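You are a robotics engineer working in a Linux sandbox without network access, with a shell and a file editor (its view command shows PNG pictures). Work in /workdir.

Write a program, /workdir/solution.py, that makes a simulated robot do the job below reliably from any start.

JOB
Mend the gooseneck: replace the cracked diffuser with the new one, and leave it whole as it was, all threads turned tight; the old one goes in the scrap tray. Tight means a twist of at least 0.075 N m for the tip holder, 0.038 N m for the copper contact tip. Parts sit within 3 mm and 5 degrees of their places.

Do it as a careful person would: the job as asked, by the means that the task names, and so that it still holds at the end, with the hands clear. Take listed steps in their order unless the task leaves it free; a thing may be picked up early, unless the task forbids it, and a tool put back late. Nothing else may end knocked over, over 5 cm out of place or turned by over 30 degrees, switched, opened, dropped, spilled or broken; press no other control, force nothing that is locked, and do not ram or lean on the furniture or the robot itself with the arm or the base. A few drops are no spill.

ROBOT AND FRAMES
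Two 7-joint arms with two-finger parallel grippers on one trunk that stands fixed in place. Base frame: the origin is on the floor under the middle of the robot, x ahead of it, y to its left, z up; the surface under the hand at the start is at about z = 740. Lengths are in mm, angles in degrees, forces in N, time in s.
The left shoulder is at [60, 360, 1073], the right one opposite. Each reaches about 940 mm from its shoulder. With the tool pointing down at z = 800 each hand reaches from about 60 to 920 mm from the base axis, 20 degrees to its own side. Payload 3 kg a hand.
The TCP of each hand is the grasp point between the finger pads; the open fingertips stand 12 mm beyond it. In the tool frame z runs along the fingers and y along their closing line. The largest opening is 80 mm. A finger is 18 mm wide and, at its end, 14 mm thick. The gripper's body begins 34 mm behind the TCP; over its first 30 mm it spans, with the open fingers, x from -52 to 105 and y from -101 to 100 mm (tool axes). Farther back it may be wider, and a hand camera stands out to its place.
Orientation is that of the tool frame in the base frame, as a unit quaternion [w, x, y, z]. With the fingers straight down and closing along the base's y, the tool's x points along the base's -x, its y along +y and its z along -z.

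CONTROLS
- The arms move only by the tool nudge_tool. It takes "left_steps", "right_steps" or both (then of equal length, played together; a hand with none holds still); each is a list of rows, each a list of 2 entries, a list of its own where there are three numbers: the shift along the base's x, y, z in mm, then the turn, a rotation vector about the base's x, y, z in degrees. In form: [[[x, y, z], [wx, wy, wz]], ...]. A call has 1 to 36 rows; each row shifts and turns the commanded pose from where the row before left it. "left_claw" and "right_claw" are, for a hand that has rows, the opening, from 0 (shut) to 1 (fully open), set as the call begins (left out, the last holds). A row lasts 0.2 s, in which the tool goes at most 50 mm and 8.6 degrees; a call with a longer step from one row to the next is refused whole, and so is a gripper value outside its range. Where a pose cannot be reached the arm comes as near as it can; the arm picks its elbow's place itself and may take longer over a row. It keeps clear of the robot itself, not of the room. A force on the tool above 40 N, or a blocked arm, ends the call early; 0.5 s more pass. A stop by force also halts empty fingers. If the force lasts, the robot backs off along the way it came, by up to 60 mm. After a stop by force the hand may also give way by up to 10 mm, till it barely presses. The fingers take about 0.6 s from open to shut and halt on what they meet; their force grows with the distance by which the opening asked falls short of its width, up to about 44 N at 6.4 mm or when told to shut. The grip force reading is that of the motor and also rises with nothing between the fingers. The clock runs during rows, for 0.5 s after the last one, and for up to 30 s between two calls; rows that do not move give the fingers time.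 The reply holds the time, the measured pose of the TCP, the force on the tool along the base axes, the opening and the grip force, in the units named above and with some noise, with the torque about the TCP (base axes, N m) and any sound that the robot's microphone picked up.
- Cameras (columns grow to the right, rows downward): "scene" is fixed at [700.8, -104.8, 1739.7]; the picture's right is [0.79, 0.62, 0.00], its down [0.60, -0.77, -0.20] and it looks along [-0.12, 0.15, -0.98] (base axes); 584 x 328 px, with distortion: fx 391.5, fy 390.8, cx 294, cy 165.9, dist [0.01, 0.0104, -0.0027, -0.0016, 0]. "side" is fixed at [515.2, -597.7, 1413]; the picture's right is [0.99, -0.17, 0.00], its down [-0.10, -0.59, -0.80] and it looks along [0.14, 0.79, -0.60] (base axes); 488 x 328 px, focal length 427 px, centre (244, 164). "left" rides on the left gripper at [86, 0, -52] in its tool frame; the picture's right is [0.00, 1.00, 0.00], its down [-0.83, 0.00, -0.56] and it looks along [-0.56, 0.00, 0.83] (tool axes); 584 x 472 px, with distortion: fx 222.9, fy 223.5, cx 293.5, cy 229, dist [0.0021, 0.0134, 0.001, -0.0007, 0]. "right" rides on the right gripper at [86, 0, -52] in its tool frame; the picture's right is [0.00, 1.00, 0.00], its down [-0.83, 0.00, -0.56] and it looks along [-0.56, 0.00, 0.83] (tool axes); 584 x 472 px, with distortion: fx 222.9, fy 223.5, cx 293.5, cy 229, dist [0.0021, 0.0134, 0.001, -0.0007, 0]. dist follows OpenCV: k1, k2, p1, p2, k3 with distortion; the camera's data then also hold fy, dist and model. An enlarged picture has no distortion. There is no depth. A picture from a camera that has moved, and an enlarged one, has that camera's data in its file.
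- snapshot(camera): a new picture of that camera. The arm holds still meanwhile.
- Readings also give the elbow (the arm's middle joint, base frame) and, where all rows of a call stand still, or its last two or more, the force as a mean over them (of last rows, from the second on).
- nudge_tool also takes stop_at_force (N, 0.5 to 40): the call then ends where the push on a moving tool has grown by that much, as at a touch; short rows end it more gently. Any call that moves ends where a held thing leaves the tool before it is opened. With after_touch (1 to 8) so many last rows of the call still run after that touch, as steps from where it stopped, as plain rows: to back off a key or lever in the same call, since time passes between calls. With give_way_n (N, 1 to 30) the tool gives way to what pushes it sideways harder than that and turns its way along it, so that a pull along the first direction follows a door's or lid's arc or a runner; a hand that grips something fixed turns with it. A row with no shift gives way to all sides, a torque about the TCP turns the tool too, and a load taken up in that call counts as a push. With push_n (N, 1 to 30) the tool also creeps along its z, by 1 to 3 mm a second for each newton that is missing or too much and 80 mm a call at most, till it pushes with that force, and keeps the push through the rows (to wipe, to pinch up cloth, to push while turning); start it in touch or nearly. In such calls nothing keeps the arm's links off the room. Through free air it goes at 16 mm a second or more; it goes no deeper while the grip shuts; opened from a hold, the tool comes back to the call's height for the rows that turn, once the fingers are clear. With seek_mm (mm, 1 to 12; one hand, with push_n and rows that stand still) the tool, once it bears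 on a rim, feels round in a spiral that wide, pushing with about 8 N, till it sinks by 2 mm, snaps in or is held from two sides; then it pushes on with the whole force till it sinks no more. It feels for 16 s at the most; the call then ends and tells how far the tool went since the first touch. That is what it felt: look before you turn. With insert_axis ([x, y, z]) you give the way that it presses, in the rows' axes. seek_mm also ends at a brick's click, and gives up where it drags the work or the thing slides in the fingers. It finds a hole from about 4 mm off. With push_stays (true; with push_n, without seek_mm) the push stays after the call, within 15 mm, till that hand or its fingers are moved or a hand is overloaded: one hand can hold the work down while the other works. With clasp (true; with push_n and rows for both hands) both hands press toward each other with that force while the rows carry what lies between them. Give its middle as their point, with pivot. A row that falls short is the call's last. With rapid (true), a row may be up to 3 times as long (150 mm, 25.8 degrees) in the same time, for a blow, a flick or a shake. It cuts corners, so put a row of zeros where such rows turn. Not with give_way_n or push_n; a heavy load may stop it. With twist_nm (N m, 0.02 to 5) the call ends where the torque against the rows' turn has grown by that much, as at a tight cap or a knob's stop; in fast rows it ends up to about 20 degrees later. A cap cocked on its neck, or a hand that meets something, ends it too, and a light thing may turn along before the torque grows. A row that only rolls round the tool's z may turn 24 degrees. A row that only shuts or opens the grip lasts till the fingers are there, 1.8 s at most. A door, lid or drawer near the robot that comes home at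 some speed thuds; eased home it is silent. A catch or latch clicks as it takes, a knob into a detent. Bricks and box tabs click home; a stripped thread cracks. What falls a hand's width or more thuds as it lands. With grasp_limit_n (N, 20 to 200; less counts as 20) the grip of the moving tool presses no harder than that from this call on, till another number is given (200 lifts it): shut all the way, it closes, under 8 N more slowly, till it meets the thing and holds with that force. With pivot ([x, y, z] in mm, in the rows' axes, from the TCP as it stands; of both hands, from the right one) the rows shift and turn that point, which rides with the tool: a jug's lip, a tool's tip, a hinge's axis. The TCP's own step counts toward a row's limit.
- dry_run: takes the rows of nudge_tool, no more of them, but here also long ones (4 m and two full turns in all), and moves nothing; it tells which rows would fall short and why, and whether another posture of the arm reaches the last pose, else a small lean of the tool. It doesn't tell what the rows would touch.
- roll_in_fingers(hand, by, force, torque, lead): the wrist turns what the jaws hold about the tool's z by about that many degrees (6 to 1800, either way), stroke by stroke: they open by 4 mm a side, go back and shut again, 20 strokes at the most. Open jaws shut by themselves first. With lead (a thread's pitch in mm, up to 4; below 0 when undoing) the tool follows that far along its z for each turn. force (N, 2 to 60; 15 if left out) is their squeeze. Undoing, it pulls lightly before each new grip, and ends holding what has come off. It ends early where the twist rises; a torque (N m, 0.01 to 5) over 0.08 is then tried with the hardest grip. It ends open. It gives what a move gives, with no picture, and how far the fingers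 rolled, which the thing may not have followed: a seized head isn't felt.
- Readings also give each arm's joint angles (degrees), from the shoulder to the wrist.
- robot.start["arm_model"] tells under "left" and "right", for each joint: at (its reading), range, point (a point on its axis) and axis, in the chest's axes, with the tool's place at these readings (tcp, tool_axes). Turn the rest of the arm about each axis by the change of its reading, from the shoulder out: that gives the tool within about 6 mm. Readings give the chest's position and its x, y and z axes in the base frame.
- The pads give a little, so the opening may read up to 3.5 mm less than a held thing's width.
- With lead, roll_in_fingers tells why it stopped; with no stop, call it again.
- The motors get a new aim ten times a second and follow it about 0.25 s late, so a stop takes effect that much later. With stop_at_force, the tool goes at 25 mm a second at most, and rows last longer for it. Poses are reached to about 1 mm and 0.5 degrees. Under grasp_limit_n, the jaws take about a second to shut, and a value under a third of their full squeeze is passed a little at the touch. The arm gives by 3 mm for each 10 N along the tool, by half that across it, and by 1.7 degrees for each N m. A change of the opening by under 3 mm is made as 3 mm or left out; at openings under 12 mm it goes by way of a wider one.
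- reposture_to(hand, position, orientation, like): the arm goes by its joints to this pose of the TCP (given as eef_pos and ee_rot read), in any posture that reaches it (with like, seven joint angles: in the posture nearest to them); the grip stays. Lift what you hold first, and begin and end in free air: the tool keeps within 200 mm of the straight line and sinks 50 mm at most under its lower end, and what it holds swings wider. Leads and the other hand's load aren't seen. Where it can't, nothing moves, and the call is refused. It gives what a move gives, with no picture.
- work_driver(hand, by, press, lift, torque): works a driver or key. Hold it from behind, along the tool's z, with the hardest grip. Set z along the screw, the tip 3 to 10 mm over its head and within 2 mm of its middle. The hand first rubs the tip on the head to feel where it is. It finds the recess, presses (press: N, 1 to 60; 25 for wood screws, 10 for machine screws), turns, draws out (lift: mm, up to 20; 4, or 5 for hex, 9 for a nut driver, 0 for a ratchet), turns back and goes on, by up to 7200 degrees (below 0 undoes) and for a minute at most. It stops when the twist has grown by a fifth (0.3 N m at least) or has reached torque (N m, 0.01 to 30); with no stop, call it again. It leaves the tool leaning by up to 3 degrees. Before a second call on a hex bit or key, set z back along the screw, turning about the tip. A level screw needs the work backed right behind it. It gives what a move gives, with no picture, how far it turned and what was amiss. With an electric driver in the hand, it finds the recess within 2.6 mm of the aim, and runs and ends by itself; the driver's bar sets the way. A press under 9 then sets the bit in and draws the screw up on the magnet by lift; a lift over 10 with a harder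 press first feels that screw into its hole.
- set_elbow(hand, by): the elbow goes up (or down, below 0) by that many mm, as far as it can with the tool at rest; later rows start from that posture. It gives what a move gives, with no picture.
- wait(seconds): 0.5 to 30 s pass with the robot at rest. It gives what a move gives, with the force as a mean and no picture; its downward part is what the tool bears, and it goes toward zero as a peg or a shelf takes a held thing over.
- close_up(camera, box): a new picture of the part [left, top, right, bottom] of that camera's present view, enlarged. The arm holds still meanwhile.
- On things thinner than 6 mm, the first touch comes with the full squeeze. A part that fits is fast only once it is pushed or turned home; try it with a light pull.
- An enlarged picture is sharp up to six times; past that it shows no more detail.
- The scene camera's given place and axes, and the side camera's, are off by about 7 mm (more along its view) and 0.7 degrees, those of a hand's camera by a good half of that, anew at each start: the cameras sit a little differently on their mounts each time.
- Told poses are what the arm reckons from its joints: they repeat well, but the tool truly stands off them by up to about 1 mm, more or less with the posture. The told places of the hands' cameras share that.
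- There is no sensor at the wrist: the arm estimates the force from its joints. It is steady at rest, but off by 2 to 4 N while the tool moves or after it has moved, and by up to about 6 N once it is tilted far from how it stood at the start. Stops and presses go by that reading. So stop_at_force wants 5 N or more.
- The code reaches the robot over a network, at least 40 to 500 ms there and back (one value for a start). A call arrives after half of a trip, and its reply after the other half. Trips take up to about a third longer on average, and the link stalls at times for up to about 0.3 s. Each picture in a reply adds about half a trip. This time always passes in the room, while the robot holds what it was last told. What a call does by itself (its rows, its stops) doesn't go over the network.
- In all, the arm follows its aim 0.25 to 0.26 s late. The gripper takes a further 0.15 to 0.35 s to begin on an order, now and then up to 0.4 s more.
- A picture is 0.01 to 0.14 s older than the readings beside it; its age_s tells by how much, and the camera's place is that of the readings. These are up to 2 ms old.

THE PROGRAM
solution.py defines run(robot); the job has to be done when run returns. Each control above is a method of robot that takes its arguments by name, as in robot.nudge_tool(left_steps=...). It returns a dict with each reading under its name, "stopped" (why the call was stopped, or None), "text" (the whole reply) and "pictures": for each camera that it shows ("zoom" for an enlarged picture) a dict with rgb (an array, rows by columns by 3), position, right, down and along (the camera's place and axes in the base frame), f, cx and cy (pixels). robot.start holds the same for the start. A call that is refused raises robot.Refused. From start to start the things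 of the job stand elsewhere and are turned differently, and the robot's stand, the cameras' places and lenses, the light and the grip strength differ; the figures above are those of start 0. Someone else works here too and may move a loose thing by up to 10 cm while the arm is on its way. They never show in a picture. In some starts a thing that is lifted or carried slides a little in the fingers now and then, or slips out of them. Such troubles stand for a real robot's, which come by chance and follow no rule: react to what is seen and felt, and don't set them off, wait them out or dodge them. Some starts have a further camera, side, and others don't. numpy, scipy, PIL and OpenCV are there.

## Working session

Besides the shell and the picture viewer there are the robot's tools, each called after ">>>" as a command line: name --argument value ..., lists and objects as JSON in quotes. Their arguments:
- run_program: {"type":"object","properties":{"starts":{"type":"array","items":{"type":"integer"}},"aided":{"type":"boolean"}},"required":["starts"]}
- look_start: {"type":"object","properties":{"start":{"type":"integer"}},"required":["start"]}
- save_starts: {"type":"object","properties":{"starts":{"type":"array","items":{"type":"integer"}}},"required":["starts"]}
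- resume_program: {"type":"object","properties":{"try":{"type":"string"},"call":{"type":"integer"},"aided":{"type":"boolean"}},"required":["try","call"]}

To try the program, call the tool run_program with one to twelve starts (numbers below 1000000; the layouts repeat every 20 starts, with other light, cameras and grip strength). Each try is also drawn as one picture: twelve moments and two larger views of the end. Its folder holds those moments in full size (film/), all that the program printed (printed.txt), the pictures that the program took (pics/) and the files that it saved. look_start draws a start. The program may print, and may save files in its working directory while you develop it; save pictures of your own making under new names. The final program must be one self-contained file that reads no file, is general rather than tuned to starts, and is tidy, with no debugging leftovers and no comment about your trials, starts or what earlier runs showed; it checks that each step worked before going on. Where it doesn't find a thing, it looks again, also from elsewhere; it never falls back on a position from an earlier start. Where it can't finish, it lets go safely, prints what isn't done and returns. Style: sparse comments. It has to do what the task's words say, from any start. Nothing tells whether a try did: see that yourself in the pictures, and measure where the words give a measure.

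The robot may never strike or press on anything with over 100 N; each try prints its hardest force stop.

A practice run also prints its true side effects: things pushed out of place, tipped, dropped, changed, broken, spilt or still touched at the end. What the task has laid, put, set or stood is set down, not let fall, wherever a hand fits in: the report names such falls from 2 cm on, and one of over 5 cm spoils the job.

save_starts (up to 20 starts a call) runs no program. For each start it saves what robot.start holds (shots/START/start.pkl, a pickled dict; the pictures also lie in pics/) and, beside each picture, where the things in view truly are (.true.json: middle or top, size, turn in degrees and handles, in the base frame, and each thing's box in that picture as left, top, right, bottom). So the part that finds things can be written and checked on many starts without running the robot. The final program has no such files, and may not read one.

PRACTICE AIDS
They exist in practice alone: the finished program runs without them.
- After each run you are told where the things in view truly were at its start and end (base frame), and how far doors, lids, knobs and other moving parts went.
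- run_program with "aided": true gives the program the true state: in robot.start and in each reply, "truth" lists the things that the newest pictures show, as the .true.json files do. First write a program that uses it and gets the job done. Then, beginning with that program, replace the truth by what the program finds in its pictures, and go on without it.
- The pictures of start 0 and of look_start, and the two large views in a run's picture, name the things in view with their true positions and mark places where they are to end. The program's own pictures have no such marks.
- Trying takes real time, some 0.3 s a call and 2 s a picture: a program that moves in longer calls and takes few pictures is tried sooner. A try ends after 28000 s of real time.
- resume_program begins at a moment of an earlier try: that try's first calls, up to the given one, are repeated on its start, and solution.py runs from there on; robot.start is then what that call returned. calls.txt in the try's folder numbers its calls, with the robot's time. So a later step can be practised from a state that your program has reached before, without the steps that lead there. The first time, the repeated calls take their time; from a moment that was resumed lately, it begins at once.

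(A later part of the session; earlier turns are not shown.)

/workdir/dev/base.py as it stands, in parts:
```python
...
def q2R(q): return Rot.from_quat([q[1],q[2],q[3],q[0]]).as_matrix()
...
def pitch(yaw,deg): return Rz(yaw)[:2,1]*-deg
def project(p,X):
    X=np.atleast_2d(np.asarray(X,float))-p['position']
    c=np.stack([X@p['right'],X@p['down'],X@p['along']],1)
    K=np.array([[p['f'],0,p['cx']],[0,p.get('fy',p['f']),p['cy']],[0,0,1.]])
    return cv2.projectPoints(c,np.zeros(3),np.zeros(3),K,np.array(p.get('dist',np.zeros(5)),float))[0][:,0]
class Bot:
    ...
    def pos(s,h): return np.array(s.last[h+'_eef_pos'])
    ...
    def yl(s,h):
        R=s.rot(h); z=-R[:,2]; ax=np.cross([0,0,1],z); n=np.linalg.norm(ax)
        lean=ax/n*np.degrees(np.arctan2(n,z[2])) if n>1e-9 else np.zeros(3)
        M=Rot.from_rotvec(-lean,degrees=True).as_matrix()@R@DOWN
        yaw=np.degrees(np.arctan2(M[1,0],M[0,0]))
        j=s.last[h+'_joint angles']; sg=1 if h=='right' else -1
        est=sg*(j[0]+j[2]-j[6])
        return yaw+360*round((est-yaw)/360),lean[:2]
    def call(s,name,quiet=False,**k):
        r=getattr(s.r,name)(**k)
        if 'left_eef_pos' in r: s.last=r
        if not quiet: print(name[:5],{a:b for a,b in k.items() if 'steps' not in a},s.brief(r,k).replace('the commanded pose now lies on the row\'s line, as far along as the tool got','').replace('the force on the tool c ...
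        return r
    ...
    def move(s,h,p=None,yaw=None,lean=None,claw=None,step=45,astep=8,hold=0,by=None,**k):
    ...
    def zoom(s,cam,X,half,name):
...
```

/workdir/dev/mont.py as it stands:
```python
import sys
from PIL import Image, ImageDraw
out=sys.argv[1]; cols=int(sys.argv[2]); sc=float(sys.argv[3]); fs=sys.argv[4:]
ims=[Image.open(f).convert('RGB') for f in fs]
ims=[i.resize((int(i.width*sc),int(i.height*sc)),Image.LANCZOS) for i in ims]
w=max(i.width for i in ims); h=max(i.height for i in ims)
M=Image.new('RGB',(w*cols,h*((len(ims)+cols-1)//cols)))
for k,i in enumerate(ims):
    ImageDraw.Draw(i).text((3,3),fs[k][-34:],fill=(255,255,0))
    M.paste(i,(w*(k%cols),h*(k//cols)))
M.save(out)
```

```bash
cd /workdir/runs/009_start0; cat log.txt | cut -c1-400; python3 /workdir/dev/mont.py /tmp/m.png 4 0.7 v?.png; tail -3 calls.txt
```

```text
nudge {'right_claw': 0.45} yaw 125.3 lean 0.2,-0.1 clock: 221.9 | p: [706.5, -142.3, 941.4] | force: [-2.4, 0.3, -1.1] | w: 36.4 | gf: 0.1
nudge {} yaw 124.6 lean -0.2,-0.1 clock: 224.3 | p: [707.4, -141.2, 798.8] | force: [-1.5, -1.1, 1.3] | w: 36.4 | gf: 0.1
nudge {} yaw 125.1 lean -0.3,0.0 clock: 227.6 | p: [706.7, -142.4, 756.4] | force: [-1.1, -0.8, -0.9] | w: 36.4 | gf: 0.0
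nudge {'right_claw': 0} yaw 125.1 lean -0.1,0.1 clock: 229.4 | p: [706.6, -142.5, 756.2] | mean force: [-1.06, -0.78, -1.01] | w: 18.1 | gf: 44.2
nudge {} yaw 125.1 lean 0.3,-0.0 clock: 232.7 | p: [707.6, -142.9, 940.8] | force: [-2.1, 0.2, -0.1] | w: 18.1 | gf: 44.8
nudge {} yaw 0.1 lean -0.1,0.1 clock: 236.7 | p: [659.2, -59.2, 909.9] | force: [-0.4, -1.3, -0.4] | w: 18.1 | gf: 43.6
nudge {'stop_at_force': 6} yaw 0.0 lean -0.1,0.1 clock: 241.6 | p: [660.9, -60.4, 871.4] | force: [0.6, -0.8, 1.8] | w: 18.1 | gf: 43.8 | stopped in row 15 (right hand): TOUCH; 
nudge {'right_claw': 0.45} yaw 0.0 lean -0.1,0.1 clock: 243.2 | p: [660.9, -60.4, 871.3] | mean force: [0.56, -0.56, 1.49] | w: 36.1 | gf: 0.1
nudge {} yaw -0.0 lean 0.3,-0.2 clock: 244.4 | p: [659.9, -60.2, 939.9] | force: [-1.4, -1.1, -0.4] | w: 36.1 | gf: 0.0
nudge {} yaw 89.7 lean -0.0,-0.2 clock: 247.6 | p: [560.8, -109.7, 940.0] | force: [0.2, 0.0, -0.9] | w: 36.1 | gf: 0.1
nudge {} yaw 90.0 lean -0.1,0.1 clock: 250.0 | p: [560.6, -109.1, 800.2] | force: [-1.1, -0.2, -0.1] | w: 36.1 | gf: 0.1
nudge {} yaw 89.5 lean -3.6,-0.7 clock: 252.1 | p: [563.1, -111.0, 767.5] | force: [-4.5, -3.2, 25.4] | w: 36.1 | gf: 0.1
nudge {'right_claw': 0} yaw 89.6 lean -3.5,-0.6 clock: 253.8 | p: [563.4, -110.7, 767.8] | mean force: [-4.62, -2.75, 24.99] | w: 14.7 | gf: 44.3
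nudge {} yaw 90.5 lean 3.5,0.7 clock: 256.6 | p: [558.0, -109.5, 927.0] | force: [-0.8, 0.9, -2.0] | w: 14.7 | gf: 44.0
nudge {} yaw 199.9 lean 0.0,-0.2 clock: 260.2 | p: [659.6, -61.4, 913.2] | force: [-1.1, -2.8, 0.6] | w: 14.7 | gf: 43.7
nudge {'stop_at_force': 6} yaw 199.7 lean 0.3,-0.3 clock: 263.3 | p: [659.8, -59.9, 908.4] | force: [-0.9, 0.0, -1.2] | w: 14.7 | gf: 43.9 | stopped in row 5 (right hand): TOUCH; 
roll_ {'hand': 'right', 'by': 1800, 'lead': 1, 'force': 20, 'torque': 0.1} yaw 79.9 lean 0.1,-0.1 clock: 287.4 | p: [660.1, -60.7, 904.4] | mean force: [-0.03, 0.55, -0.97] | w: 0.0 | gf: 25.4 | heard: thud, thud | fingers rolled: 300.0 | strokes: 2 | stopped: the grip shut on nothing
107 287.4 s roll_in_fingers
108 287.6 s snapshot
109 288.0 s close_up
```

View /tmp/m.png

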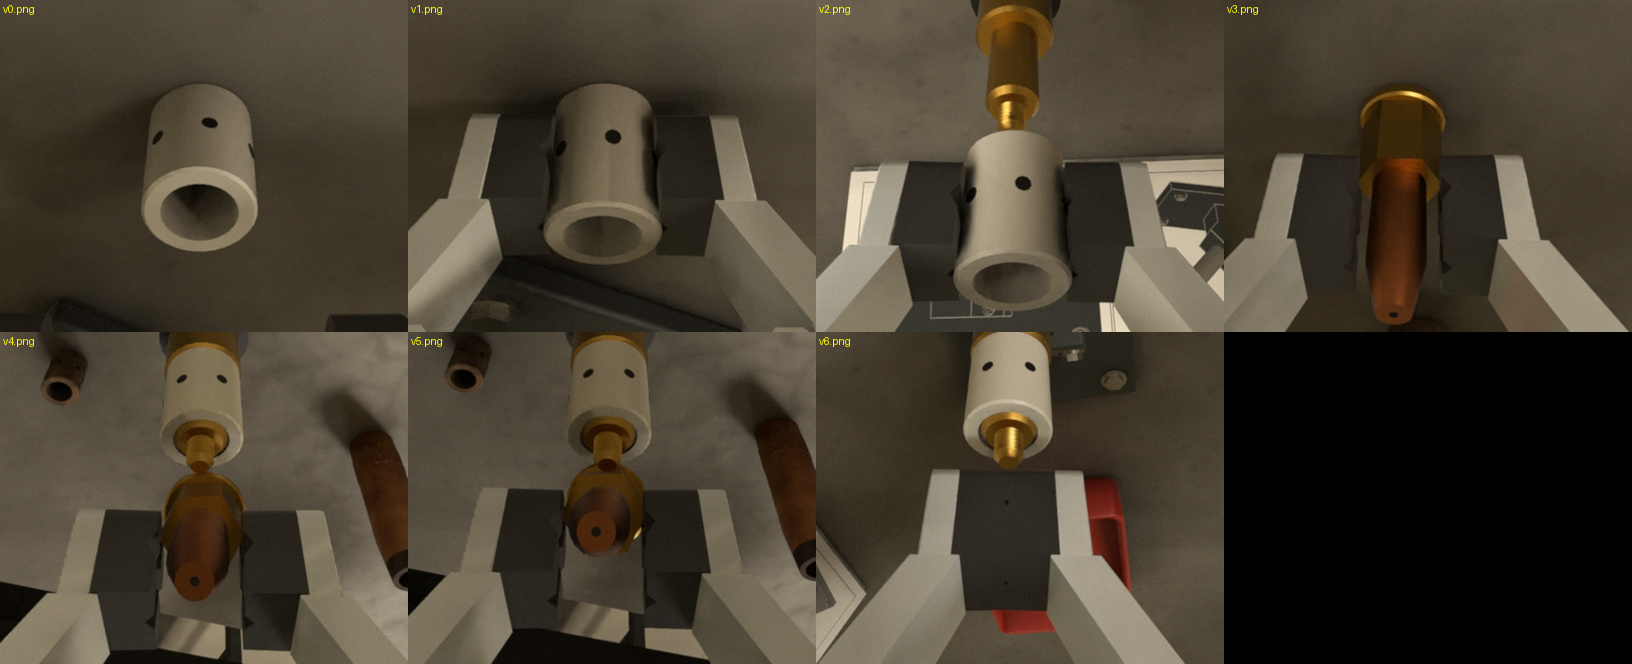

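```bash
cd /workdir; sed -n 84,100p runs/009_start0/calls.txt; cat > dev/e7.py <<'EOF'
def run(robot):
    b=Bot(robot); h='right'
    b.move(h,[560.5,-110,940],-60)
    b.move(h,[560.5,-110,800],-60,step=20)
    b.move(h,[560.5,-110,755.5],-60,step=10,hold=1)
    b.move(h,claw=0,hold=2)
    b.zoom(h,[560,-110,755],70,'v3')
    b.move(h,[560.5,-110,940],-60)
    b.move(h,[660,-60,912],200)
    b.zoom(h,[660,-60,895],70,'v4')
    b.move(h,[660,-60,890],200,step=2,stop_at_force=6)
    b.zoom(h,[660,-60,895],70,'v5')
    for i in range(3):
        r=b.call('roll_in_fingers',hand=h,by=1800,lead=1,force=20,torque=0.1)
        b.zoom(h,[660,-60,895],70,f'v{i+6}')
        if r['stopped']: break
EOF
cat dev/base.py dev/e7.py > solution.py
```

```text
84 229.4 s nudge_tool
85 229.7 s snapshot
86 230.1 s close_up
87 232.7 s nudge_tool
88 236.7 s nudge_tool
89 237.0 s snapshot
90 237.4 s close_up
91 241.6 s nudge_tool
92 243.2 s nudge_tool
93 244.4 s nudge_tool
94 247.6 s nudge_tool
95 250.0 s nudge_tool
96 252.1 s nudge_tool
97 253.8 s nudge_tool
98 254.1 s snapshot
99 254.5 s close_up
100 256.6 s nudge_tool
```

>>> resume_program --try "009_start0" --call 93

```text
start 0: the program ran to its end; ended at 272 s after 16 calls; force stops 1, the hardest at 40 N; side effects: none; picture: runs/010_start0/film.png
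truly, at the start (base frame, mm): new diffuser middle [707.0, -142.0, 752.0], turned 175.0 degrees; tip holder middle [660.0, -60.0, 888.0], turned -90.0 degrees; copper contact tip middle [660.0, -60.0, 906.0], turned -90.0 degrees; copper gas nozzle middle [660.0, -60.0, 879.0], turned -90.0 degrees; scrap tray inside top [680.0, 210.0, 744.0], turned -90.0 degrees; scrap tray middle [680.0, 210.0, 755.0], turned -90.0 degrees
truly, at the end (base frame, mm): new diffuser middle [660.0, -60.0, 867.0], turned 34.0 degrees; tip holder middle [515.0, -16.0, 748.0], turned 120.0 degrees; copper contact tip middle [501.0, -25.0, 746.0], turned 120.0 degrees; copper gas nozzle middle [560.0, -199.0, 782.0], turned -91.0 degrees; cracked diffuser middle [559.0, -19.0, 752.0], turned -91.0 degrees; scrap tray inside top [680.0, 210.0, 744.0], turned -90.0 degrees; gooseneck leaflet middle [943.0, 48.0, 873.0], turned -86.0 degrees; scrap tray middle [680.0, 210.0, 755.0], turned -90.0 degrees; spare parts carton middle [840.0, -390.0, 755.0], turned -98.0 degrees
```

```bash
cd /workdir/runs/010_start0; cat log.txt | cut -c1-400; python3 /workdir/dev/mont.py /tmp/m.png 4 0.7 v?.png; tail -12 calls.txt
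```

```text
nudge {} yaw -59.7 lean -0.3,0.0 clock: 247.2 | p: [559.8, -109.4, 939.9] | force: [0.4, 0.9, 0.3] | w: 36.1 | gf: 0.1
nudge {} yaw -60.1 lean 0.5,0.1 clock: 249.4 | p: [560.8, -110.2, 799.1] | force: [-0.9, -0.8, -1.0] | w: 36.1 | gf: 0.1
nudge {} yaw -60.3 lean 3.0,-6.1 clock: 251.2 | p: [564.5, -108.9, 785.3] | force: [-1.0, -1.1, -0.7] | w: 36.1 | gf: 0.1 | stopped in row 6 (right hand): the force on the tool passed its limit at 40 N (the readings are from after the stop); the commanded pose is now the measured one
nudge {'right_claw': 0} yaw -60.2 lean 2.6,-5.6 clock: 253.0 | p: [564.3, -108.9, 784.8] | mean force: [-1.68, -0.02, 0.64] | w: 7.6 | gf: 44.1
nudge {} yaw -60.1 lean 0.2,0.3 clock: 255.7 | p: [560.8, -110.3, 938.9] | force: [-1.5, -0.4, -0.5] | w: 7.6 | gf: 43.8
nudge {} yaw 196.1 lean 0.1,0.0 clock: 263.1 | p: [657.9, -61.3, 913.8] | force: [-1.3, 0.3, -0.9] | w: 0.0 | gf: 32.8 | heard: thud | stopped in row 33 (right hand): the held thing left the tool; the commanded pose is now the measured one
nudge {'stop_at_force': 6} yaw 198.8 lean 0.1,0.0 clock: 267.2 | p: [659.2, -60.5, 897.8] | force: [-1.1, 0.0, 1.0] | w: 0.0 | gf: 32.6 | stopped in row 10 (right hand): TOUCH; 
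roll_ {'hand': 'right', 'by': 1800, 'lead': 1, 'force': 20, 'torque': 0.1} yaw 198.8 lean 0.1,0.0 clock: 270.7 | p: [659.3, -60.5, 897.8] | mean force: [-0.95, -0.13, 0.73] | w: 0.0 | gf: 32.5 | fingers rolled: 0.0 | strokes: 0 | stopped: the jaws are shut, and hold nothing
98 253.2 s snapshot
99 253.7 s close_up
100 255.7 s nudge_tool
101 263.1 s nudge_tool
102 263.4 s snapshot
103 263.8 s close_up
104 267.2 s nudge_tool
105 267.5 s snapshot
106 267.9 s close_up
107 270.7 s roll_in_fingers
108 271.0 s snapshot
109 271.4 s close_up
```

View /tmp/m.png

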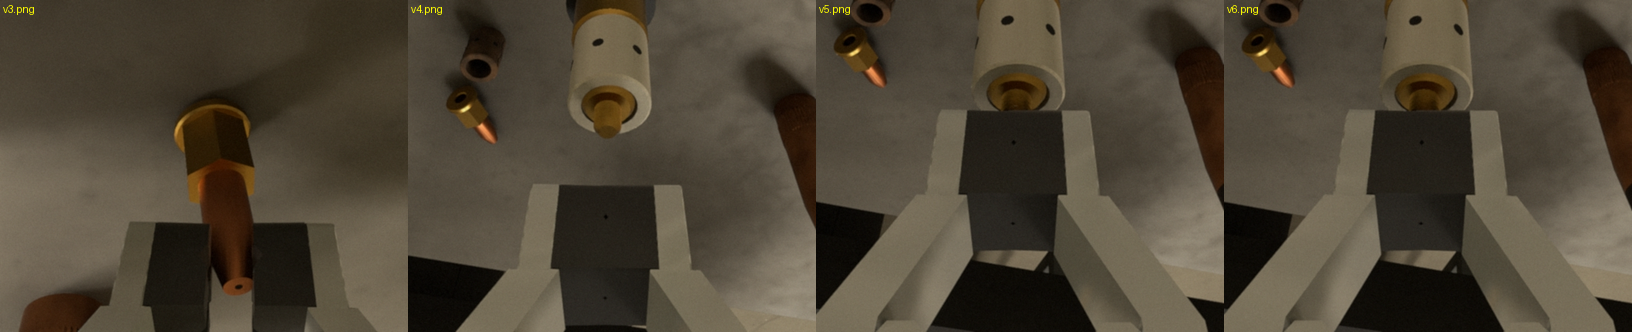

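```bash
cd /workdir; cat > dev/e8.py <<'EOF'
def run(robot):
    b=Bot(robot); h='right'
    b.move(h,[520,-230,1000],0)
    b.move('left',[520,150,1060],-90,pitch(-90,50))
    for y,c in ((0,1),(90,1),(90,0.4),(180,0.4)):
        b.move(h,[520,-230,1000],y,claw=c,hold=3)
        b.zoom('left',[520,-230,1130],90,f'h{y}_{c}')
    b.move('left',[520,300,1130],0)
    # arrival statistics
    rng=np.random.default_rng(0)
    for k in range(4):
        t=np.array([600,-100,960])+rng.uniform(-30,30,3).round()
        for i in range(4): b.move(h,t,0); print(t,(b.pos(h)-t).round(1),np.round(b.yl(h)[0],1),b.yl(h)[1].round(2))
    r=robot.dry_run(right_steps=[[[400,300,-200],[0,0,0]]]); print(r)
EOF
cat dev/base.py dev/e8.py > solution.py
```

```text
(no output)
```

>>> run_program --starts '[0]'

```text
start 0: the program ran to its end; ended at 45 s after 32 calls; force stops 0; side effects: none; picture: runs/011_start0/film.png
truly, at the start (base frame, mm): new diffuser middle [707.0, -142.0, 752.0], turned 175.0 degrees; tip holder middle [660.0, -60.0, 888.0], turned -90.0 degrees; copper contact tip middle [660.0, -60.0, 906.0], turned -90.0 degrees; copper gas nozzle middle [660.0, -60.0, 879.0], turned -90.0 degrees; scrap tray inside top [680.0, 210.0, 744.0], turned -90.0 degrees; scrap tray middle [680.0, 210.0, 755.0], turned -90.0 degrees
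truly, at the end (base frame, mm): new diffuser middle [707.0, -142.0, 752.0], turned 175.0 degrees; copper contact tip middle [660.0, -60.0, 906.0], turned -90.0 degrees; copper gas nozzle middle [660.0, -60.0, 879.0], turned -90.0 degrees; scrap tray inside top [680.0, 210.0, 744.0], turned -90.0 degrees; scrap tray middle [680.0, 210.0, 755.0], turned -90.0 degrees; gooseneck leaflet middle [943.0, 48.0, 873.0], turned -86.0 degrees; spare parts carton middle [840.0, -390.0, 755.0], turned -98.0 degrees
[ 608. -114.  932.] [ 1.3 -1.1  1. ] -0.5 [0.   0.34]
[ 608. -114.  932.] [-0.2  0.5 -0.1] 0.3 [-0.11 -0.46]
[ 608. -114.  932.] [ 0.5 -0.1 -0.1] 0.3 [0.11 0.23]
[ 608. -114.  932.] [-1.  -0.1  0. ] -0.2 [0.12 0.23]
[571. -81. 985.] [ 0.8 -0.7 -0.3] -0.2 [-0.34 -0.46]
[571. -81. 985.] [-0.2  1.3  0.3] 0.3 [0.23 0.  ]
[571. -81. 985.] [ 0.  -0.7  0.6] -0.2 [ 0.23 -0.  ]
[571. -81. 985.] [ 0.1 -0.5 -0.2] -0.2 [-0.11  0.34]
[606. -86. 963.] [0.  0.2 0. ] 0.2 [-0.34 -0.34]
[606. -86. 963.] [-0.3  0.3 -0.4] 0.3 [0.23 0.  ]
[606. -86. 963.] [-0.2  0.3  0.9] -0.2 [ 0.23 -0.  ]
[606. -86. 963.] [ 0.7 -0.4 -0.5] -0.2 [-0.23  0.34]
[626. -81. 930.] [-0.2  0.3 -0.3] 0.2 [-0.23 -0.23]
[626. -81. 930.] [-0.2  0.1  0.5] -0.3 [ 0.34 -0.  ]
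[626. -81. 930.] [ 0.3 -0.7  0.2] 0.2 [-0.23 -0.23]
[626. -81. 930.] [-0.4  0.2 -0.8] 0.2 [0.23 0.12]
{'stopped': None, 'text': 'right hand would fall short: row 1 (row 1: the arm is stretched; short by 347.0 mm and 0.0 degrees; no clear posture reaches the last pose from here)', 'right hand would fall short': 'row 1 (row 1: the arm is stretched; short by 347.0 mm and 0.0 degrees; no clear posture reaches the last pose from here)', 'pictures': {}}
```

```bash
cd /workdir/runs/011_start0; cat > /tmp/g.py <<'EOF'
import sys; sys.path.insert(0,'/workdir/dev')
from base import *
ims=[]
for n,ax in (('h0_1',0),('h90_1',1),('h90_0.4',1),('h180_0.4',0)):
    z,p,l=pickle.load(open(n+'.pkl','rb'))
    P=np.array(l['right_eef_pos']); R=q2R(l['right_ee_rot'])
    a,bb=np.meshgrid(np.arange(-130,130,0.6),np.arange(-300,30,0.6))
    X=P+a.reshape(-1,1)*R[:,ax]+bb.reshape(-1,1)*R[:,2]
    u=project(z,X).reshape(*a.shape,2).astype(np.float32)
    im=cv2.remap(z['rgb'],u[...,0],u[...,1],cv2.INTER_LINEAR)
    im=np.clip(im*1.6,0,255).astype(np.uint8)
    for v in range(-120,130,20):
        x=int((v+130)/0.6); im[::4,x]=(0,255,0); cv2.putText(im,str(v),(x-12,545),0,0.3,(255,255,0))
    for v in range(-280,30,20):
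        y=int((v+300)/0.6); im[y,::4]=(0,255,0); cv2.putText(im,str(v),(0,y),0,0.3,(255,255,0))
    ims.append(im)
Image.fromarray(np.hstack(ims)).save('/tmp/m.png')
EOF
python3 /tmp/g.py
```

```text
(no output)
```

View /tmp/m.png

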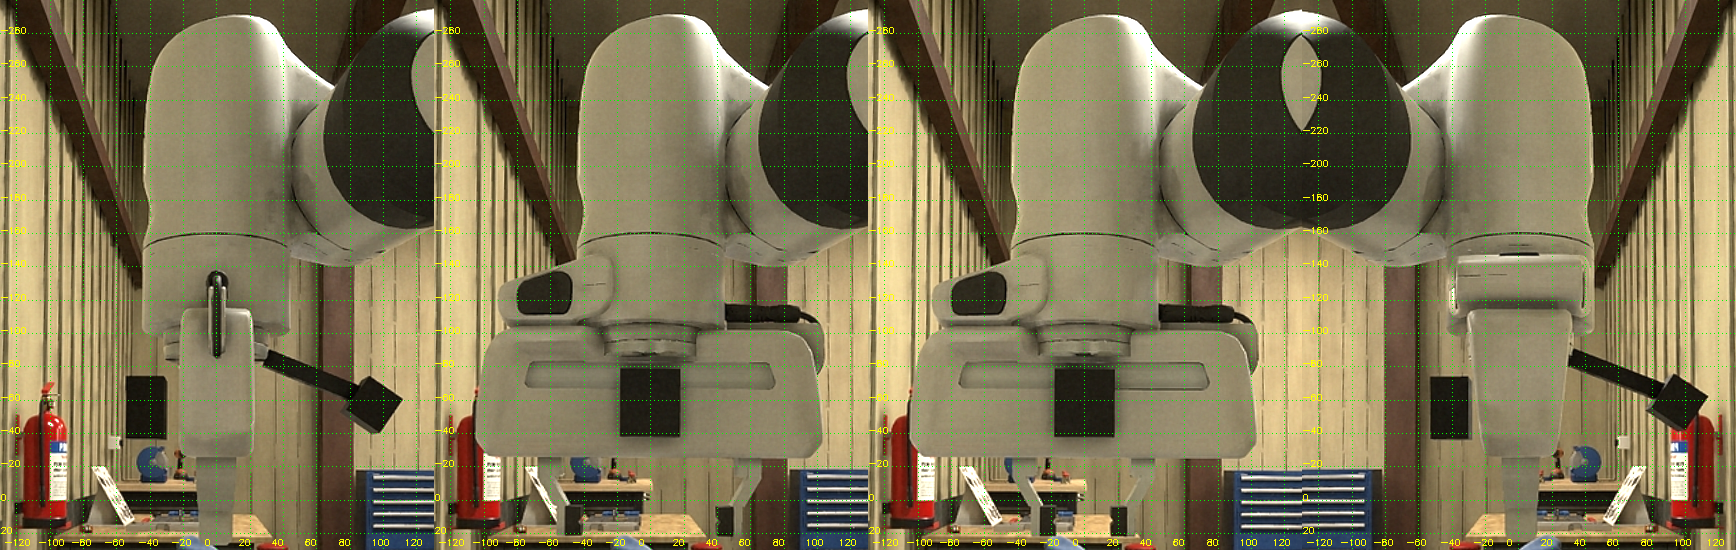

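```bash
cd /workdir; python3 dev/mont.py /tmp/m.png 5 0.62 $(for i in $(seq 0 19); do echo shots/$i/pics/000_scene.png; done); python3 dev/mont.py /tmp/m2.png 5 0.6 $(for i in $(seq 0 19); do echo shots/$i/pics/000_right.png; done)
```

```text
(no output)
```

View /tmp/m.png

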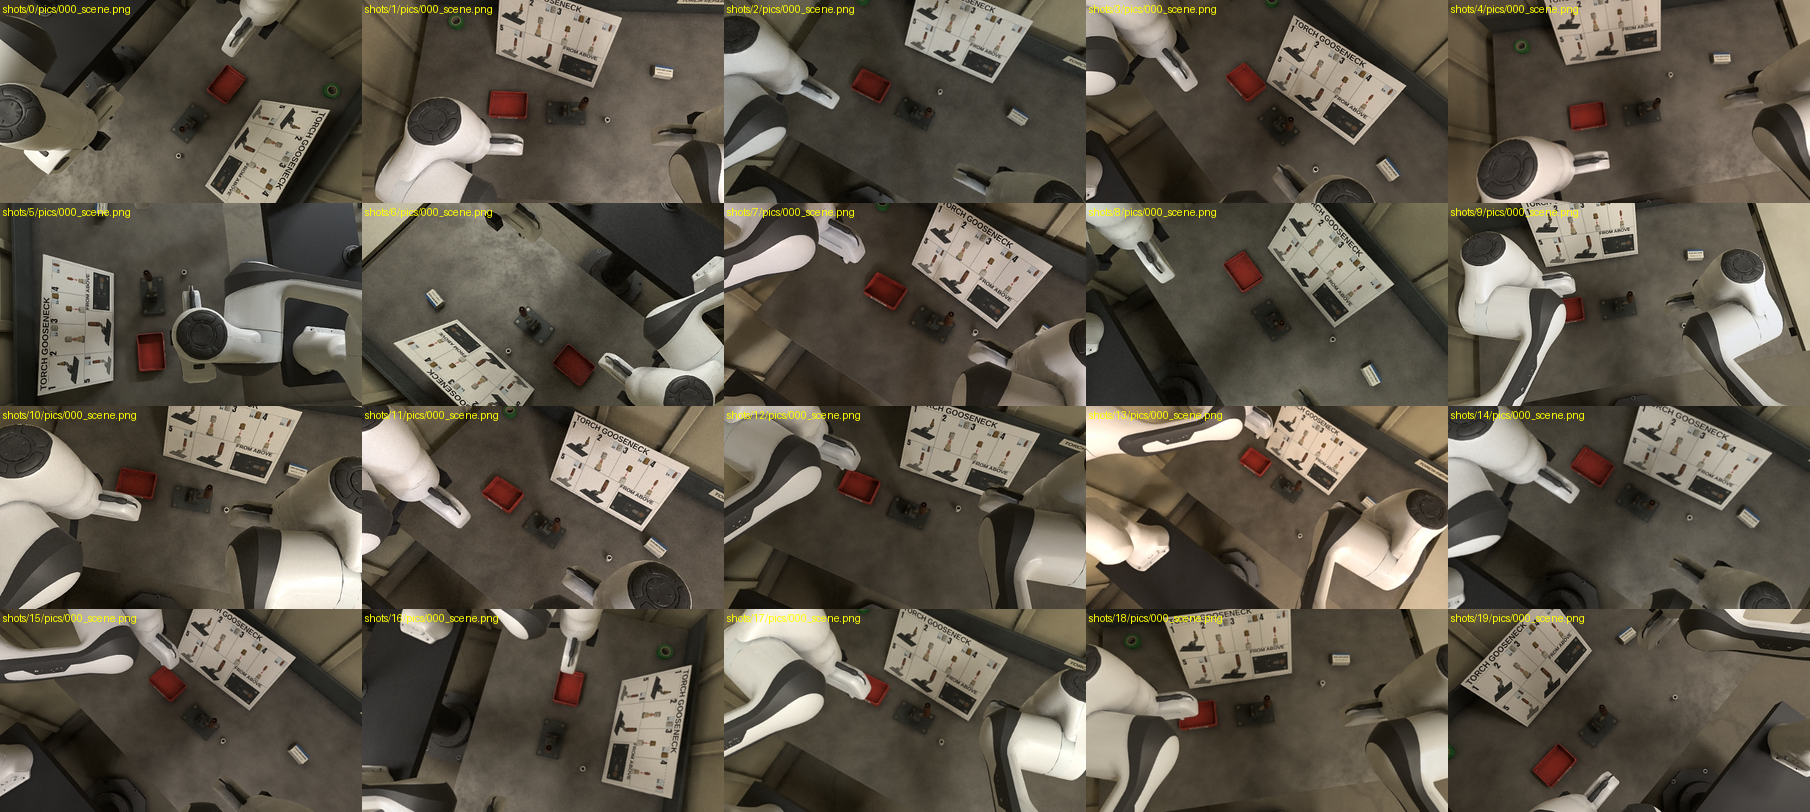

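View /tmp/m2.png

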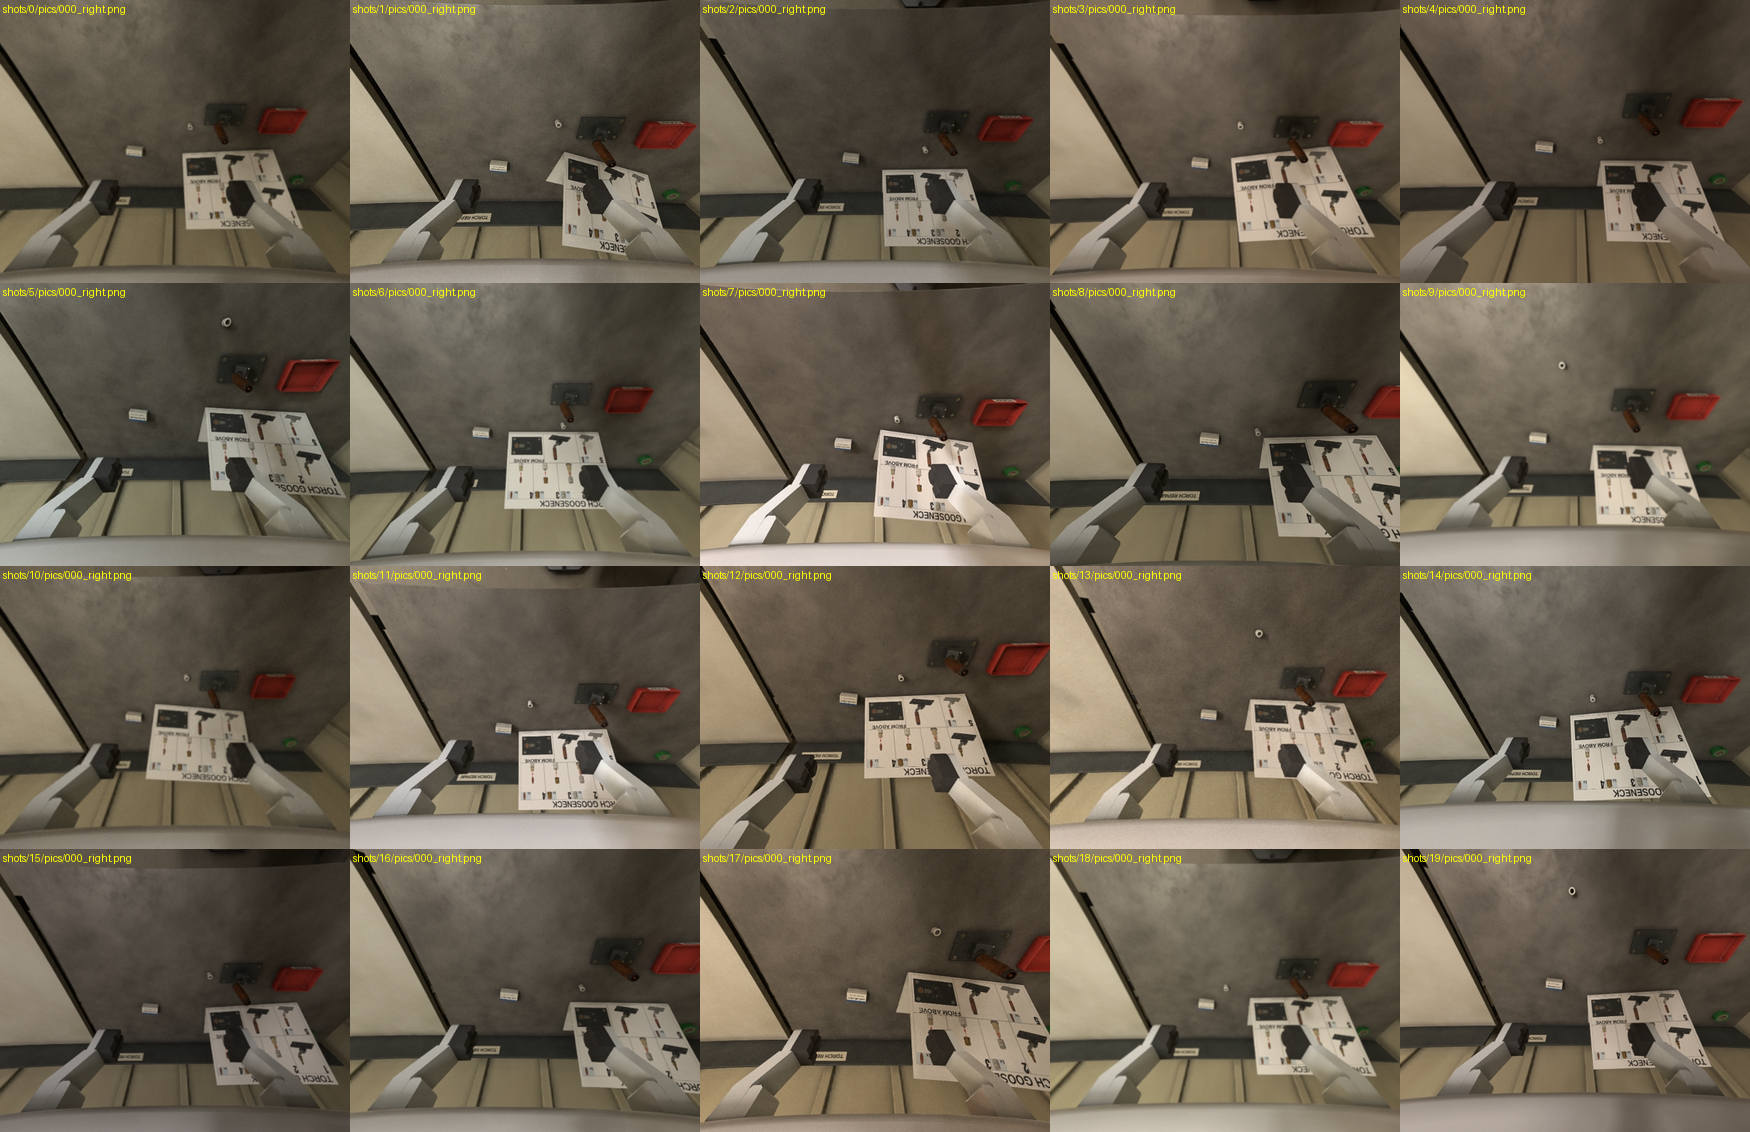

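```bash
cd /workdir; sed -i 's/,-60,step=20)/,60,step=20)/; s/940\],-60)/940],60)/; s/755.5\],-60/755.5],60/' dev/e7.py; cat dev/base.py dev/e7.py > solution.py; head -8 dev/e7.py
```

```text
def run(robot):
    b=Bot(robot); h='right'
    b.move(h,[560.5,-110,940],60)
    b.move(h,[560.5,-110,800],60,step=20)
    b.move(h,[560.5,-110,755.5],60,step=10,hold=1)
    b.move(h,claw=0,hold=2)
    b.zoom(h,[560,-110,755],70,'v3')
    b.move(h,[560.5,-110,940],60)
```

>>> resume_program --try "009_start0" --call 93

```text
start 0: the program ran to its end; ended at 365 s after 19 calls; force stops 0; side effects: none; picture: runs/012_start0/film.png
truly, at the start (base frame, mm): new diffuser middle [707.0, -142.0, 752.0], turned 175.0 degrees; tip holder middle [660.0, -60.0, 888.0], turned -90.0 degrees; copper contact tip middle [660.0, -60.0, 906.0], turned -90.0 degrees; copper gas nozzle middle [660.0, -60.0, 879.0], turned -90.0 degrees; scrap tray inside top [680.0, 210.0, 744.0], turned -90.0 degrees; scrap tray middle [680.0, 210.0, 755.0], turned -90.0 degrees
truly, at the end (base frame, mm): new diffuser middle [660.0, -60.0, 867.0], turned 50.0 degrees; tip holder middle [660.0, -60.0, 888.0], turned -125.0 degrees; copper contact tip middle [660.0, -60.0, 906.0], turned -125.0 degrees; copper gas nozzle middle [560.0, -199.0, 782.0], turned -91.0 degrees; cracked diffuser middle [559.0, -19.0, 752.0], turned -91.0 degrees; scrap tray inside top [680.0, 210.0, 744.0], turned -90.0 degrees; gooseneck leaflet middle [943.0, 48.0, 873.0], turned -86.0 degrees; scrap tray middle [680.0, 210.0, 755.0], turned -90.0 degrees; spare parts carton middle [840.0, -390.0, 755.0], turned -98.0 degrees
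```

```bash
cd /workdir/runs/012_start0; cat log.txt | cut -c1-400; python3 /workdir/dev/mont.py /tmp/m.png 4 0.7 v?.png; tail -12 calls.txt
```

```text
nudge {} yaw 60.3 lean 0.1,0.1 clock: 247.2 | p: [560.5, -110.5, 940.2] | force: [0.3, 1.2, 0.2] | w: 36.1 | gf: 0.1
nudge {} yaw 60.1 lean -0.1,-0.3 clock: 249.7 | p: [559.4, -108.3, 799.8] | force: [-1.5, -0.5, -0.8] | w: 36.1 | gf: 0.1
nudge {} yaw 60.1 lean 0.3,0.0 clock: 251.7 | p: [560.5, -110.3, 755.1] | force: [-0.6, 0.1, -0.5] | w: 36.1 | gf: 0.0
nudge {'right_claw': 0} yaw 60.1 lean 0.3,0.0 clock: 253.4 | p: [560.6, -110.3, 755.4] | mean force: [-0.66, 0.18, -0.21] | w: 13.5 | gf: 44.1
nudge {} yaw 60.0 lean 0.1,0.2 clock: 256.5 | p: [560.8, -110.0, 940.1] | force: [-0.7, 0.1, -0.4] | w: 13.3 | gf: 43.7
nudge {} yaw 199.8 lean 0.4,-0.3 clock: 260.9 | p: [660.1, -59.3, 911.4] | force: [-1.1, -0.6, -1.7] | w: 13.3 | gf: 44.0
nudge {'stop_at_force': 6} yaw 199.8 lean 0.3,-0.3 clock: 264.4 | p: [660.1, -60.3, 900.7] | force: [-0.9, 0.6, -0.4] | w: 13.3 | gf: 43.8 | stopped in row 7 (right hand): TOUCH; 
roll_ {'hand': 'right', 'by': 1800, 'lead': 1, 'force': 20, 'torque': 0.1} yaw -100.6 lean -0.1,0.2 clock: 329.4 | p: [660.9, -60.3, 898.4] | mean force: [0.14, 0.92, 0.69] | w: 22.6 | gf: 0.1 | fingers rolled: 1200.0 | strokes: 7
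roll_ {'hand': 'right', 'by': 1800, 'lead': 1, 'force': 20, 'torque': 0.1} yaw 84.5 lean 0.4,-0.1 clock: 364.4 | p: [660.1, -60.1, 897.8] | mean force: [-1.2, -0.33, 0.05] | w: 22.6 | gf: 0.0 | fingers rolled: 235.0 | strokes: 4 | stopped: the twist at the wrist rose to the torque asked for
101 260.9 s nudge_tool
102 261.2 s snapshot
103 261.7 s close_up
104 264.4 s nudge_tool
105 264.6 s snapshot
106 265.1 s close_up
107 329.4 s roll_in_fingers
108 329.8 s snapshot
109 330.2 s close_up
110 364.4 s roll_in_fingers
111 364.7 s snapshot
112 365.1 s close_up
```

View /tmp/m.png

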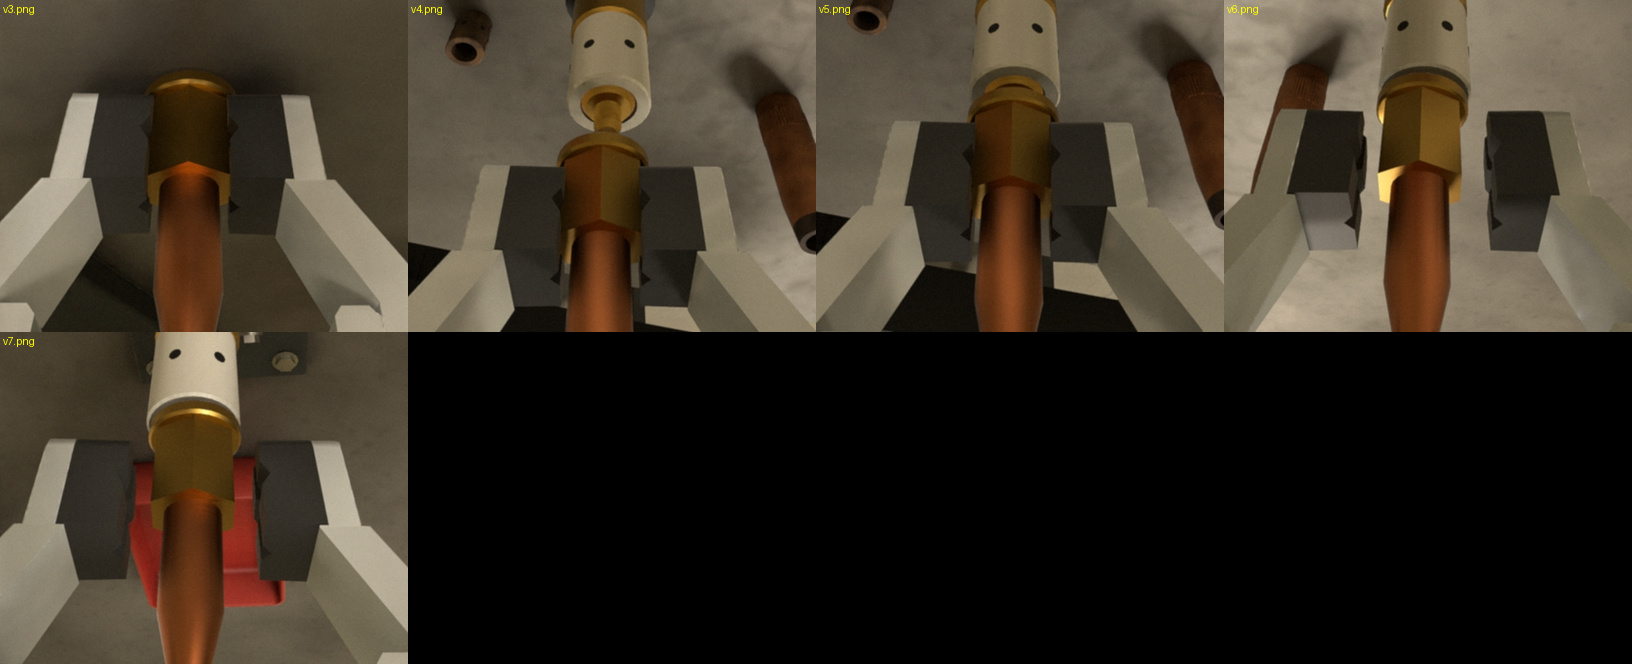

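```bash
cd /workdir; cat > dev/e9.py <<'EOF'
def tr(robot):
    r=robot.snapshot(camera='right')
    print('   ',[(t['name'][:12],t['centre'],t['yaw']) for t in r['truth'] if 'tip' in t['name'] or 'new' in t['name']],file=open('log.txt','a'))
def run(robot):
    b=Bot(robot); h='right'
    tr(robot)
    b.move(h,[660,-60,911],150,step=10)
    for t in (0.04,0.05,0.06,0.075,0.09):
        r=b.call('roll_in_fingers',hand=h,by=90,lead=1,force=30,torque=t); tr(robot)
    b.move(h,[660,-60,911],150,step=10,claw=0.3)
    b.move(h,[660,-60,895],150,step=10)
    for t in (0.1,0.13,0.16,0.2,0.25,0.3,0.4,0.6):
        r=b.call('roll_in_fingers',hand=h,by=90,lead=1,force=30,torque=t); tr(robot)
EOF
cat dev/base.py dev/e9.py > solution.py
```

```text
(no output)
```

>>> resume_program --try "012_start0" --call 110 --aided true

```text
start 0: the program ran to its end; ended at 550 s after 30 calls; force stops 0; side effects: none; picture: runs/013_start0/film.png
truly, at the start (base frame, mm): new diffuser middle [707.0, -142.0, 752.0], turned 175.0 degrees; tip holder middle [660.0, -60.0, 888.0], turned -90.0 degrees; copper contact tip middle [660.0, -60.0, 906.0], turned -90.0 degrees; copper gas nozzle middle [660.0, -60.0, 879.0], turned -90.0 degrees; scrap tray inside top [680.0, 210.0, 744.0], turned -90.0 degrees; scrap tray middle [680.0, 210.0, 755.0], turned -90.0 degrees
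truly, at the end (base frame, mm): new diffuser middle [660.0, -60.0, 867.0], turned 50.0 degrees; tip holder middle [660.0, -60.0, 888.0], turned -131.0 degrees; copper contact tip middle [660.0, -60.0, 906.0], turned -131.0 degrees; copper gas nozzle middle [560.0, -199.0, 782.0], turned -91.0 degrees; cracked diffuser middle [559.0, -19.0, 752.0], turned -91.0 degrees; scrap tray inside top [680.0, 210.0, 744.0], turned -90.0 degrees; gooseneck leaflet middle [943.0, 48.0, 873.0], turned -86.0 degrees; scrap tray middle [680.0, 210.0, 755.0], turned -90.0 degrees; spare parts carton middle [840.0, -390.0, 755.0], turned -98.0 degrees
```

```bash
cd /workdir/runs/013_start0; cat log.txt | sed "s/'hand': 'right', //; s/| mean force[^|]*//; s/lean [^ ]* //" | cut -c1-330
```

```text
    [('new diffuser', [660.0, -60.0, 867.0], 50.0), ('tip holder', [660.0, -60.0, 888.0], -127.0), ('copper conta', [660.0, -60.0, 906.0], -127.0)]
nudge {} yaw 150.0 clock: 367.4 | p: [660.3, -59.8, 911.5] | force: [-0.6, 0.3, 0.6] | w: 22.6 | gf: 0.1
roll_ {'by': 90, 'lead': 1, 'force': 30, 'torque': 0.04} yaw 149.1 clock: 379.5 | p: [660.2, -60.7, 911.2] | w: 15.9 | gf: 0.0 | fingers rolled: 0.0 | strokes: 2 | stopped: the twist at the wrist rose to the torque asked for
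    [('new diffuser', [660.0, -60.0, 867.0], 50.0), ('tip holder', [660.0, -60.0, 888.0], -127.0), ('copper conta', [660.0, -60.0, 906.0], -127.0)]
roll_ {'by': 90, 'lead': 1, 'force': 30, 'torque': 0.05} yaw 148.1 clock: 391.9 | p: [660.4, -60.8, 911.5] | w: 16.1 | gf: 0.2 | fingers rolled: 1.0 | strokes: 2 | stopped: the twist at the wrist rose to the torque asked for
    [('new diffuser', [660.0, -60.0, 867.0], 50.0), ('tip holder', [660.0, -60.0, 888.0], -127.0), ('copper conta', [660.0, -60.0, 906.0], -127.0)]
roll_ {'by': 90, 'lead': 1, 'force': 30, 'torque': 0.06} yaw 146.0 clock: 404.1 | p: [660.6, -61.0, 911.7] | w: 16.1 | gf: 0.0 | fingers rolled: 1.0 | strokes: 2 | stopped: the twist at the wrist rose to the torque asked for
    [('new diffuser', [660.0, -60.0, 867.0], 50.0), ('tip holder', [660.0, -60.0, 888.0], -127.0), ('copper conta', [660.0, -60.0, 906.0], -123.0)]
roll_ {'by': 90, 'lead': 1, 'force': 30, 'torque': 0.075} yaw 125.4 clock: 418.5 | p: [660.3, -60.9, 911.7] | w: 16.1 | gf: 0.0 | fingers rolled: 18.0 | strokes: 2 | stopped: the twist at the wrist rose to the torque asked for
    [('new diffuser', [660.0, -60.0, 867.0], 50.0), ('tip holder', [660.0, -60.0, 888.0], -127.0), ('copper conta', [660.0, -60.0, 906.0], -127.0)]
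roll_ {'by': 90, 'lead': 1, 'force': 30, 'torque': 0.09} yaw 121.8 clock: 430.9 | p: [660.3, -60.7, 912.0] | w: 16.8 | gf: 0.0 | fingers rolled: 2.0 | strokes: 2 | stopped: the twist at the wrist rose to the torque asked for
    [('new diffuser', [660.0, -60.0, 867.0], 50.0), ('tip holder', [660.0, -60.0, 888.0], -127.0), ('copper conta', [660.0, -60.0, 906.0], -127.0)]
nudge {'right_claw': 0.3} yaw 149.7 clock: 432.9 | p: [659.9, -60.4, 911.3] | force: [-0.3, 0.6, 0.4] | w: 23.8 | gf: 0.0
nudge {} yaw 150.1 clock: 434.2 | p: [659.8, -60.1, 895.5] | force: [-1.2, 0.6, 0.9] | w: 23.8 | gf: 0.0
roll_ {'by': 90, 'lead': 1, 'force': 30, 'torque': 0.1} yaw 140.6 clock: 446.7 | p: [659.8, -60.5, 895.2] | w: 23.7 | gf: 0.1 | fingers rolled: 2.0 | strokes: 2 | stopped: the twist at the wrist rose to the torque asked for
    [('new diffuser', [660.0, -60.0, 867.0], 50.0), ('tip holder', [660.0, -60.0, 888.0], -129.0), ('copper conta', [660.0, -60.0, 906.0], -129.0)]
roll_ {'by': 90, 'lead': 1, 'force': 30, 'torque': 0.13} yaw 137.9 clock: 458.8 | p: [660.1, -60.7, 895.0] | w: 22.6 | gf: 0.0 | fingers rolled: 1.0 | strokes: 2 | stopped: the twist at the wrist rose to the torque asked for
    [('new diffuser', [660.0, -60.0, 867.0], 50.0), ('tip holder', [660.0, -60.0, 888.0], -131.0), ('copper conta', [660.0, -60.0, 906.0], -131.0)]
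roll_ {'by': 90, 'lead': 1, 'force': 30, 'torque': 0.16} yaw 138.1 clock: 471.1 | p: [659.7, -60.0, 894.9] | w: 22.6 | gf: 0.0 | fingers rolled: 0.0 | strokes: 2 | stopped: the twist at the wrist rose to the torque asked for
    [('new diffuser', [660.0, -60.0, 867.0], 50.0), ('tip holder', [660.0, -60.0, 888.0], -131.0), ('copper conta', [660.0, -60.0, 906.0], -131.0)]
roll_ {'by': 90, 'lead': 1, 'force': 30, 'torque': 0.2} yaw 136.9 clock: 483.5 | p: [659.5, -59.9, 895.1] | w: 22.6 | gf: 0.2 | fingers rolled: 0.0 | strokes: 2 | stopped: the twist at the wrist rose to the torque asked for
    [('new diffuser', [660.0, -60.0, 867.0], 50.0), ('tip holder', [660.0, -60.0, 888.0], -131.0), ('copper conta', [660.0, -60.0, 906.0], -131.0)]
roll_ {'by': 90, 'lead': 1, 'force': 30, 'torque': 0.25} yaw 45.7 clock: 501.1 | p: [659.7, -61.0, 895.3] | w: 22.5 | gf: 0.1 | fingers rolled: 90.0 | strokes: 3
    [('new diffuser', [660.0, -60.0, 867.0], 50.0), ('tip holder', [660.0, -60.0, 888.0], -131.0), ('copper conta', [660.0, -60.0, 906.0], -131.0)]
roll_ {'by': 90, 'lead': 1, 'force': 30, 'torque': 0.3} yaw -44.4 clock: 510.8 | p: [660.1, -60.9, 895.0] | w: 25.9 | gf: 0.0 | fingers rolled: 90.0 | strokes: 2
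    [('new diffuser', [660.0, -60.0, 867.0], 50.0), ('tip holder', [660.0, -60.0, 888.0], -131.0), ('copper conta', [660.0, -60.0, 906.0], -131.0)]
roll_ {'by': 90, 'lead': 1, 'force': 30, 'torque': 0.4} yaw -74.2 clock: 527.2 | p: [660.0, -60.8, 895.2] | w: 23.6 | gf: 0.0 | fingers rolled: 90.0 | strokes: 2
    [('new diffuser', [660.0, -60.0, 867.0], 50.0), ('tip holder', [660.0, -60.0, 888.0], -131.0), ('copper conta', [660.0, -60.0, 906.0], -131.0)]
roll_ {'by': 90, 'lead': 1, 'force': 30, 'torque': 0.6} yaw -44.3 clock: 549.7 | p: [660.0, -60.7, 894.9] | w: 25.8 | gf: 0.0 | fingers rolled: 90.0 | strokes: 2
    [('new diffuser', [660.0, -60.0, 867.0], 50.0), ('tip holder', [660.0, -60.0, 888.0], -131.0), ('copper conta', [660.0, -60.0, 906.0], -131.0)]
```

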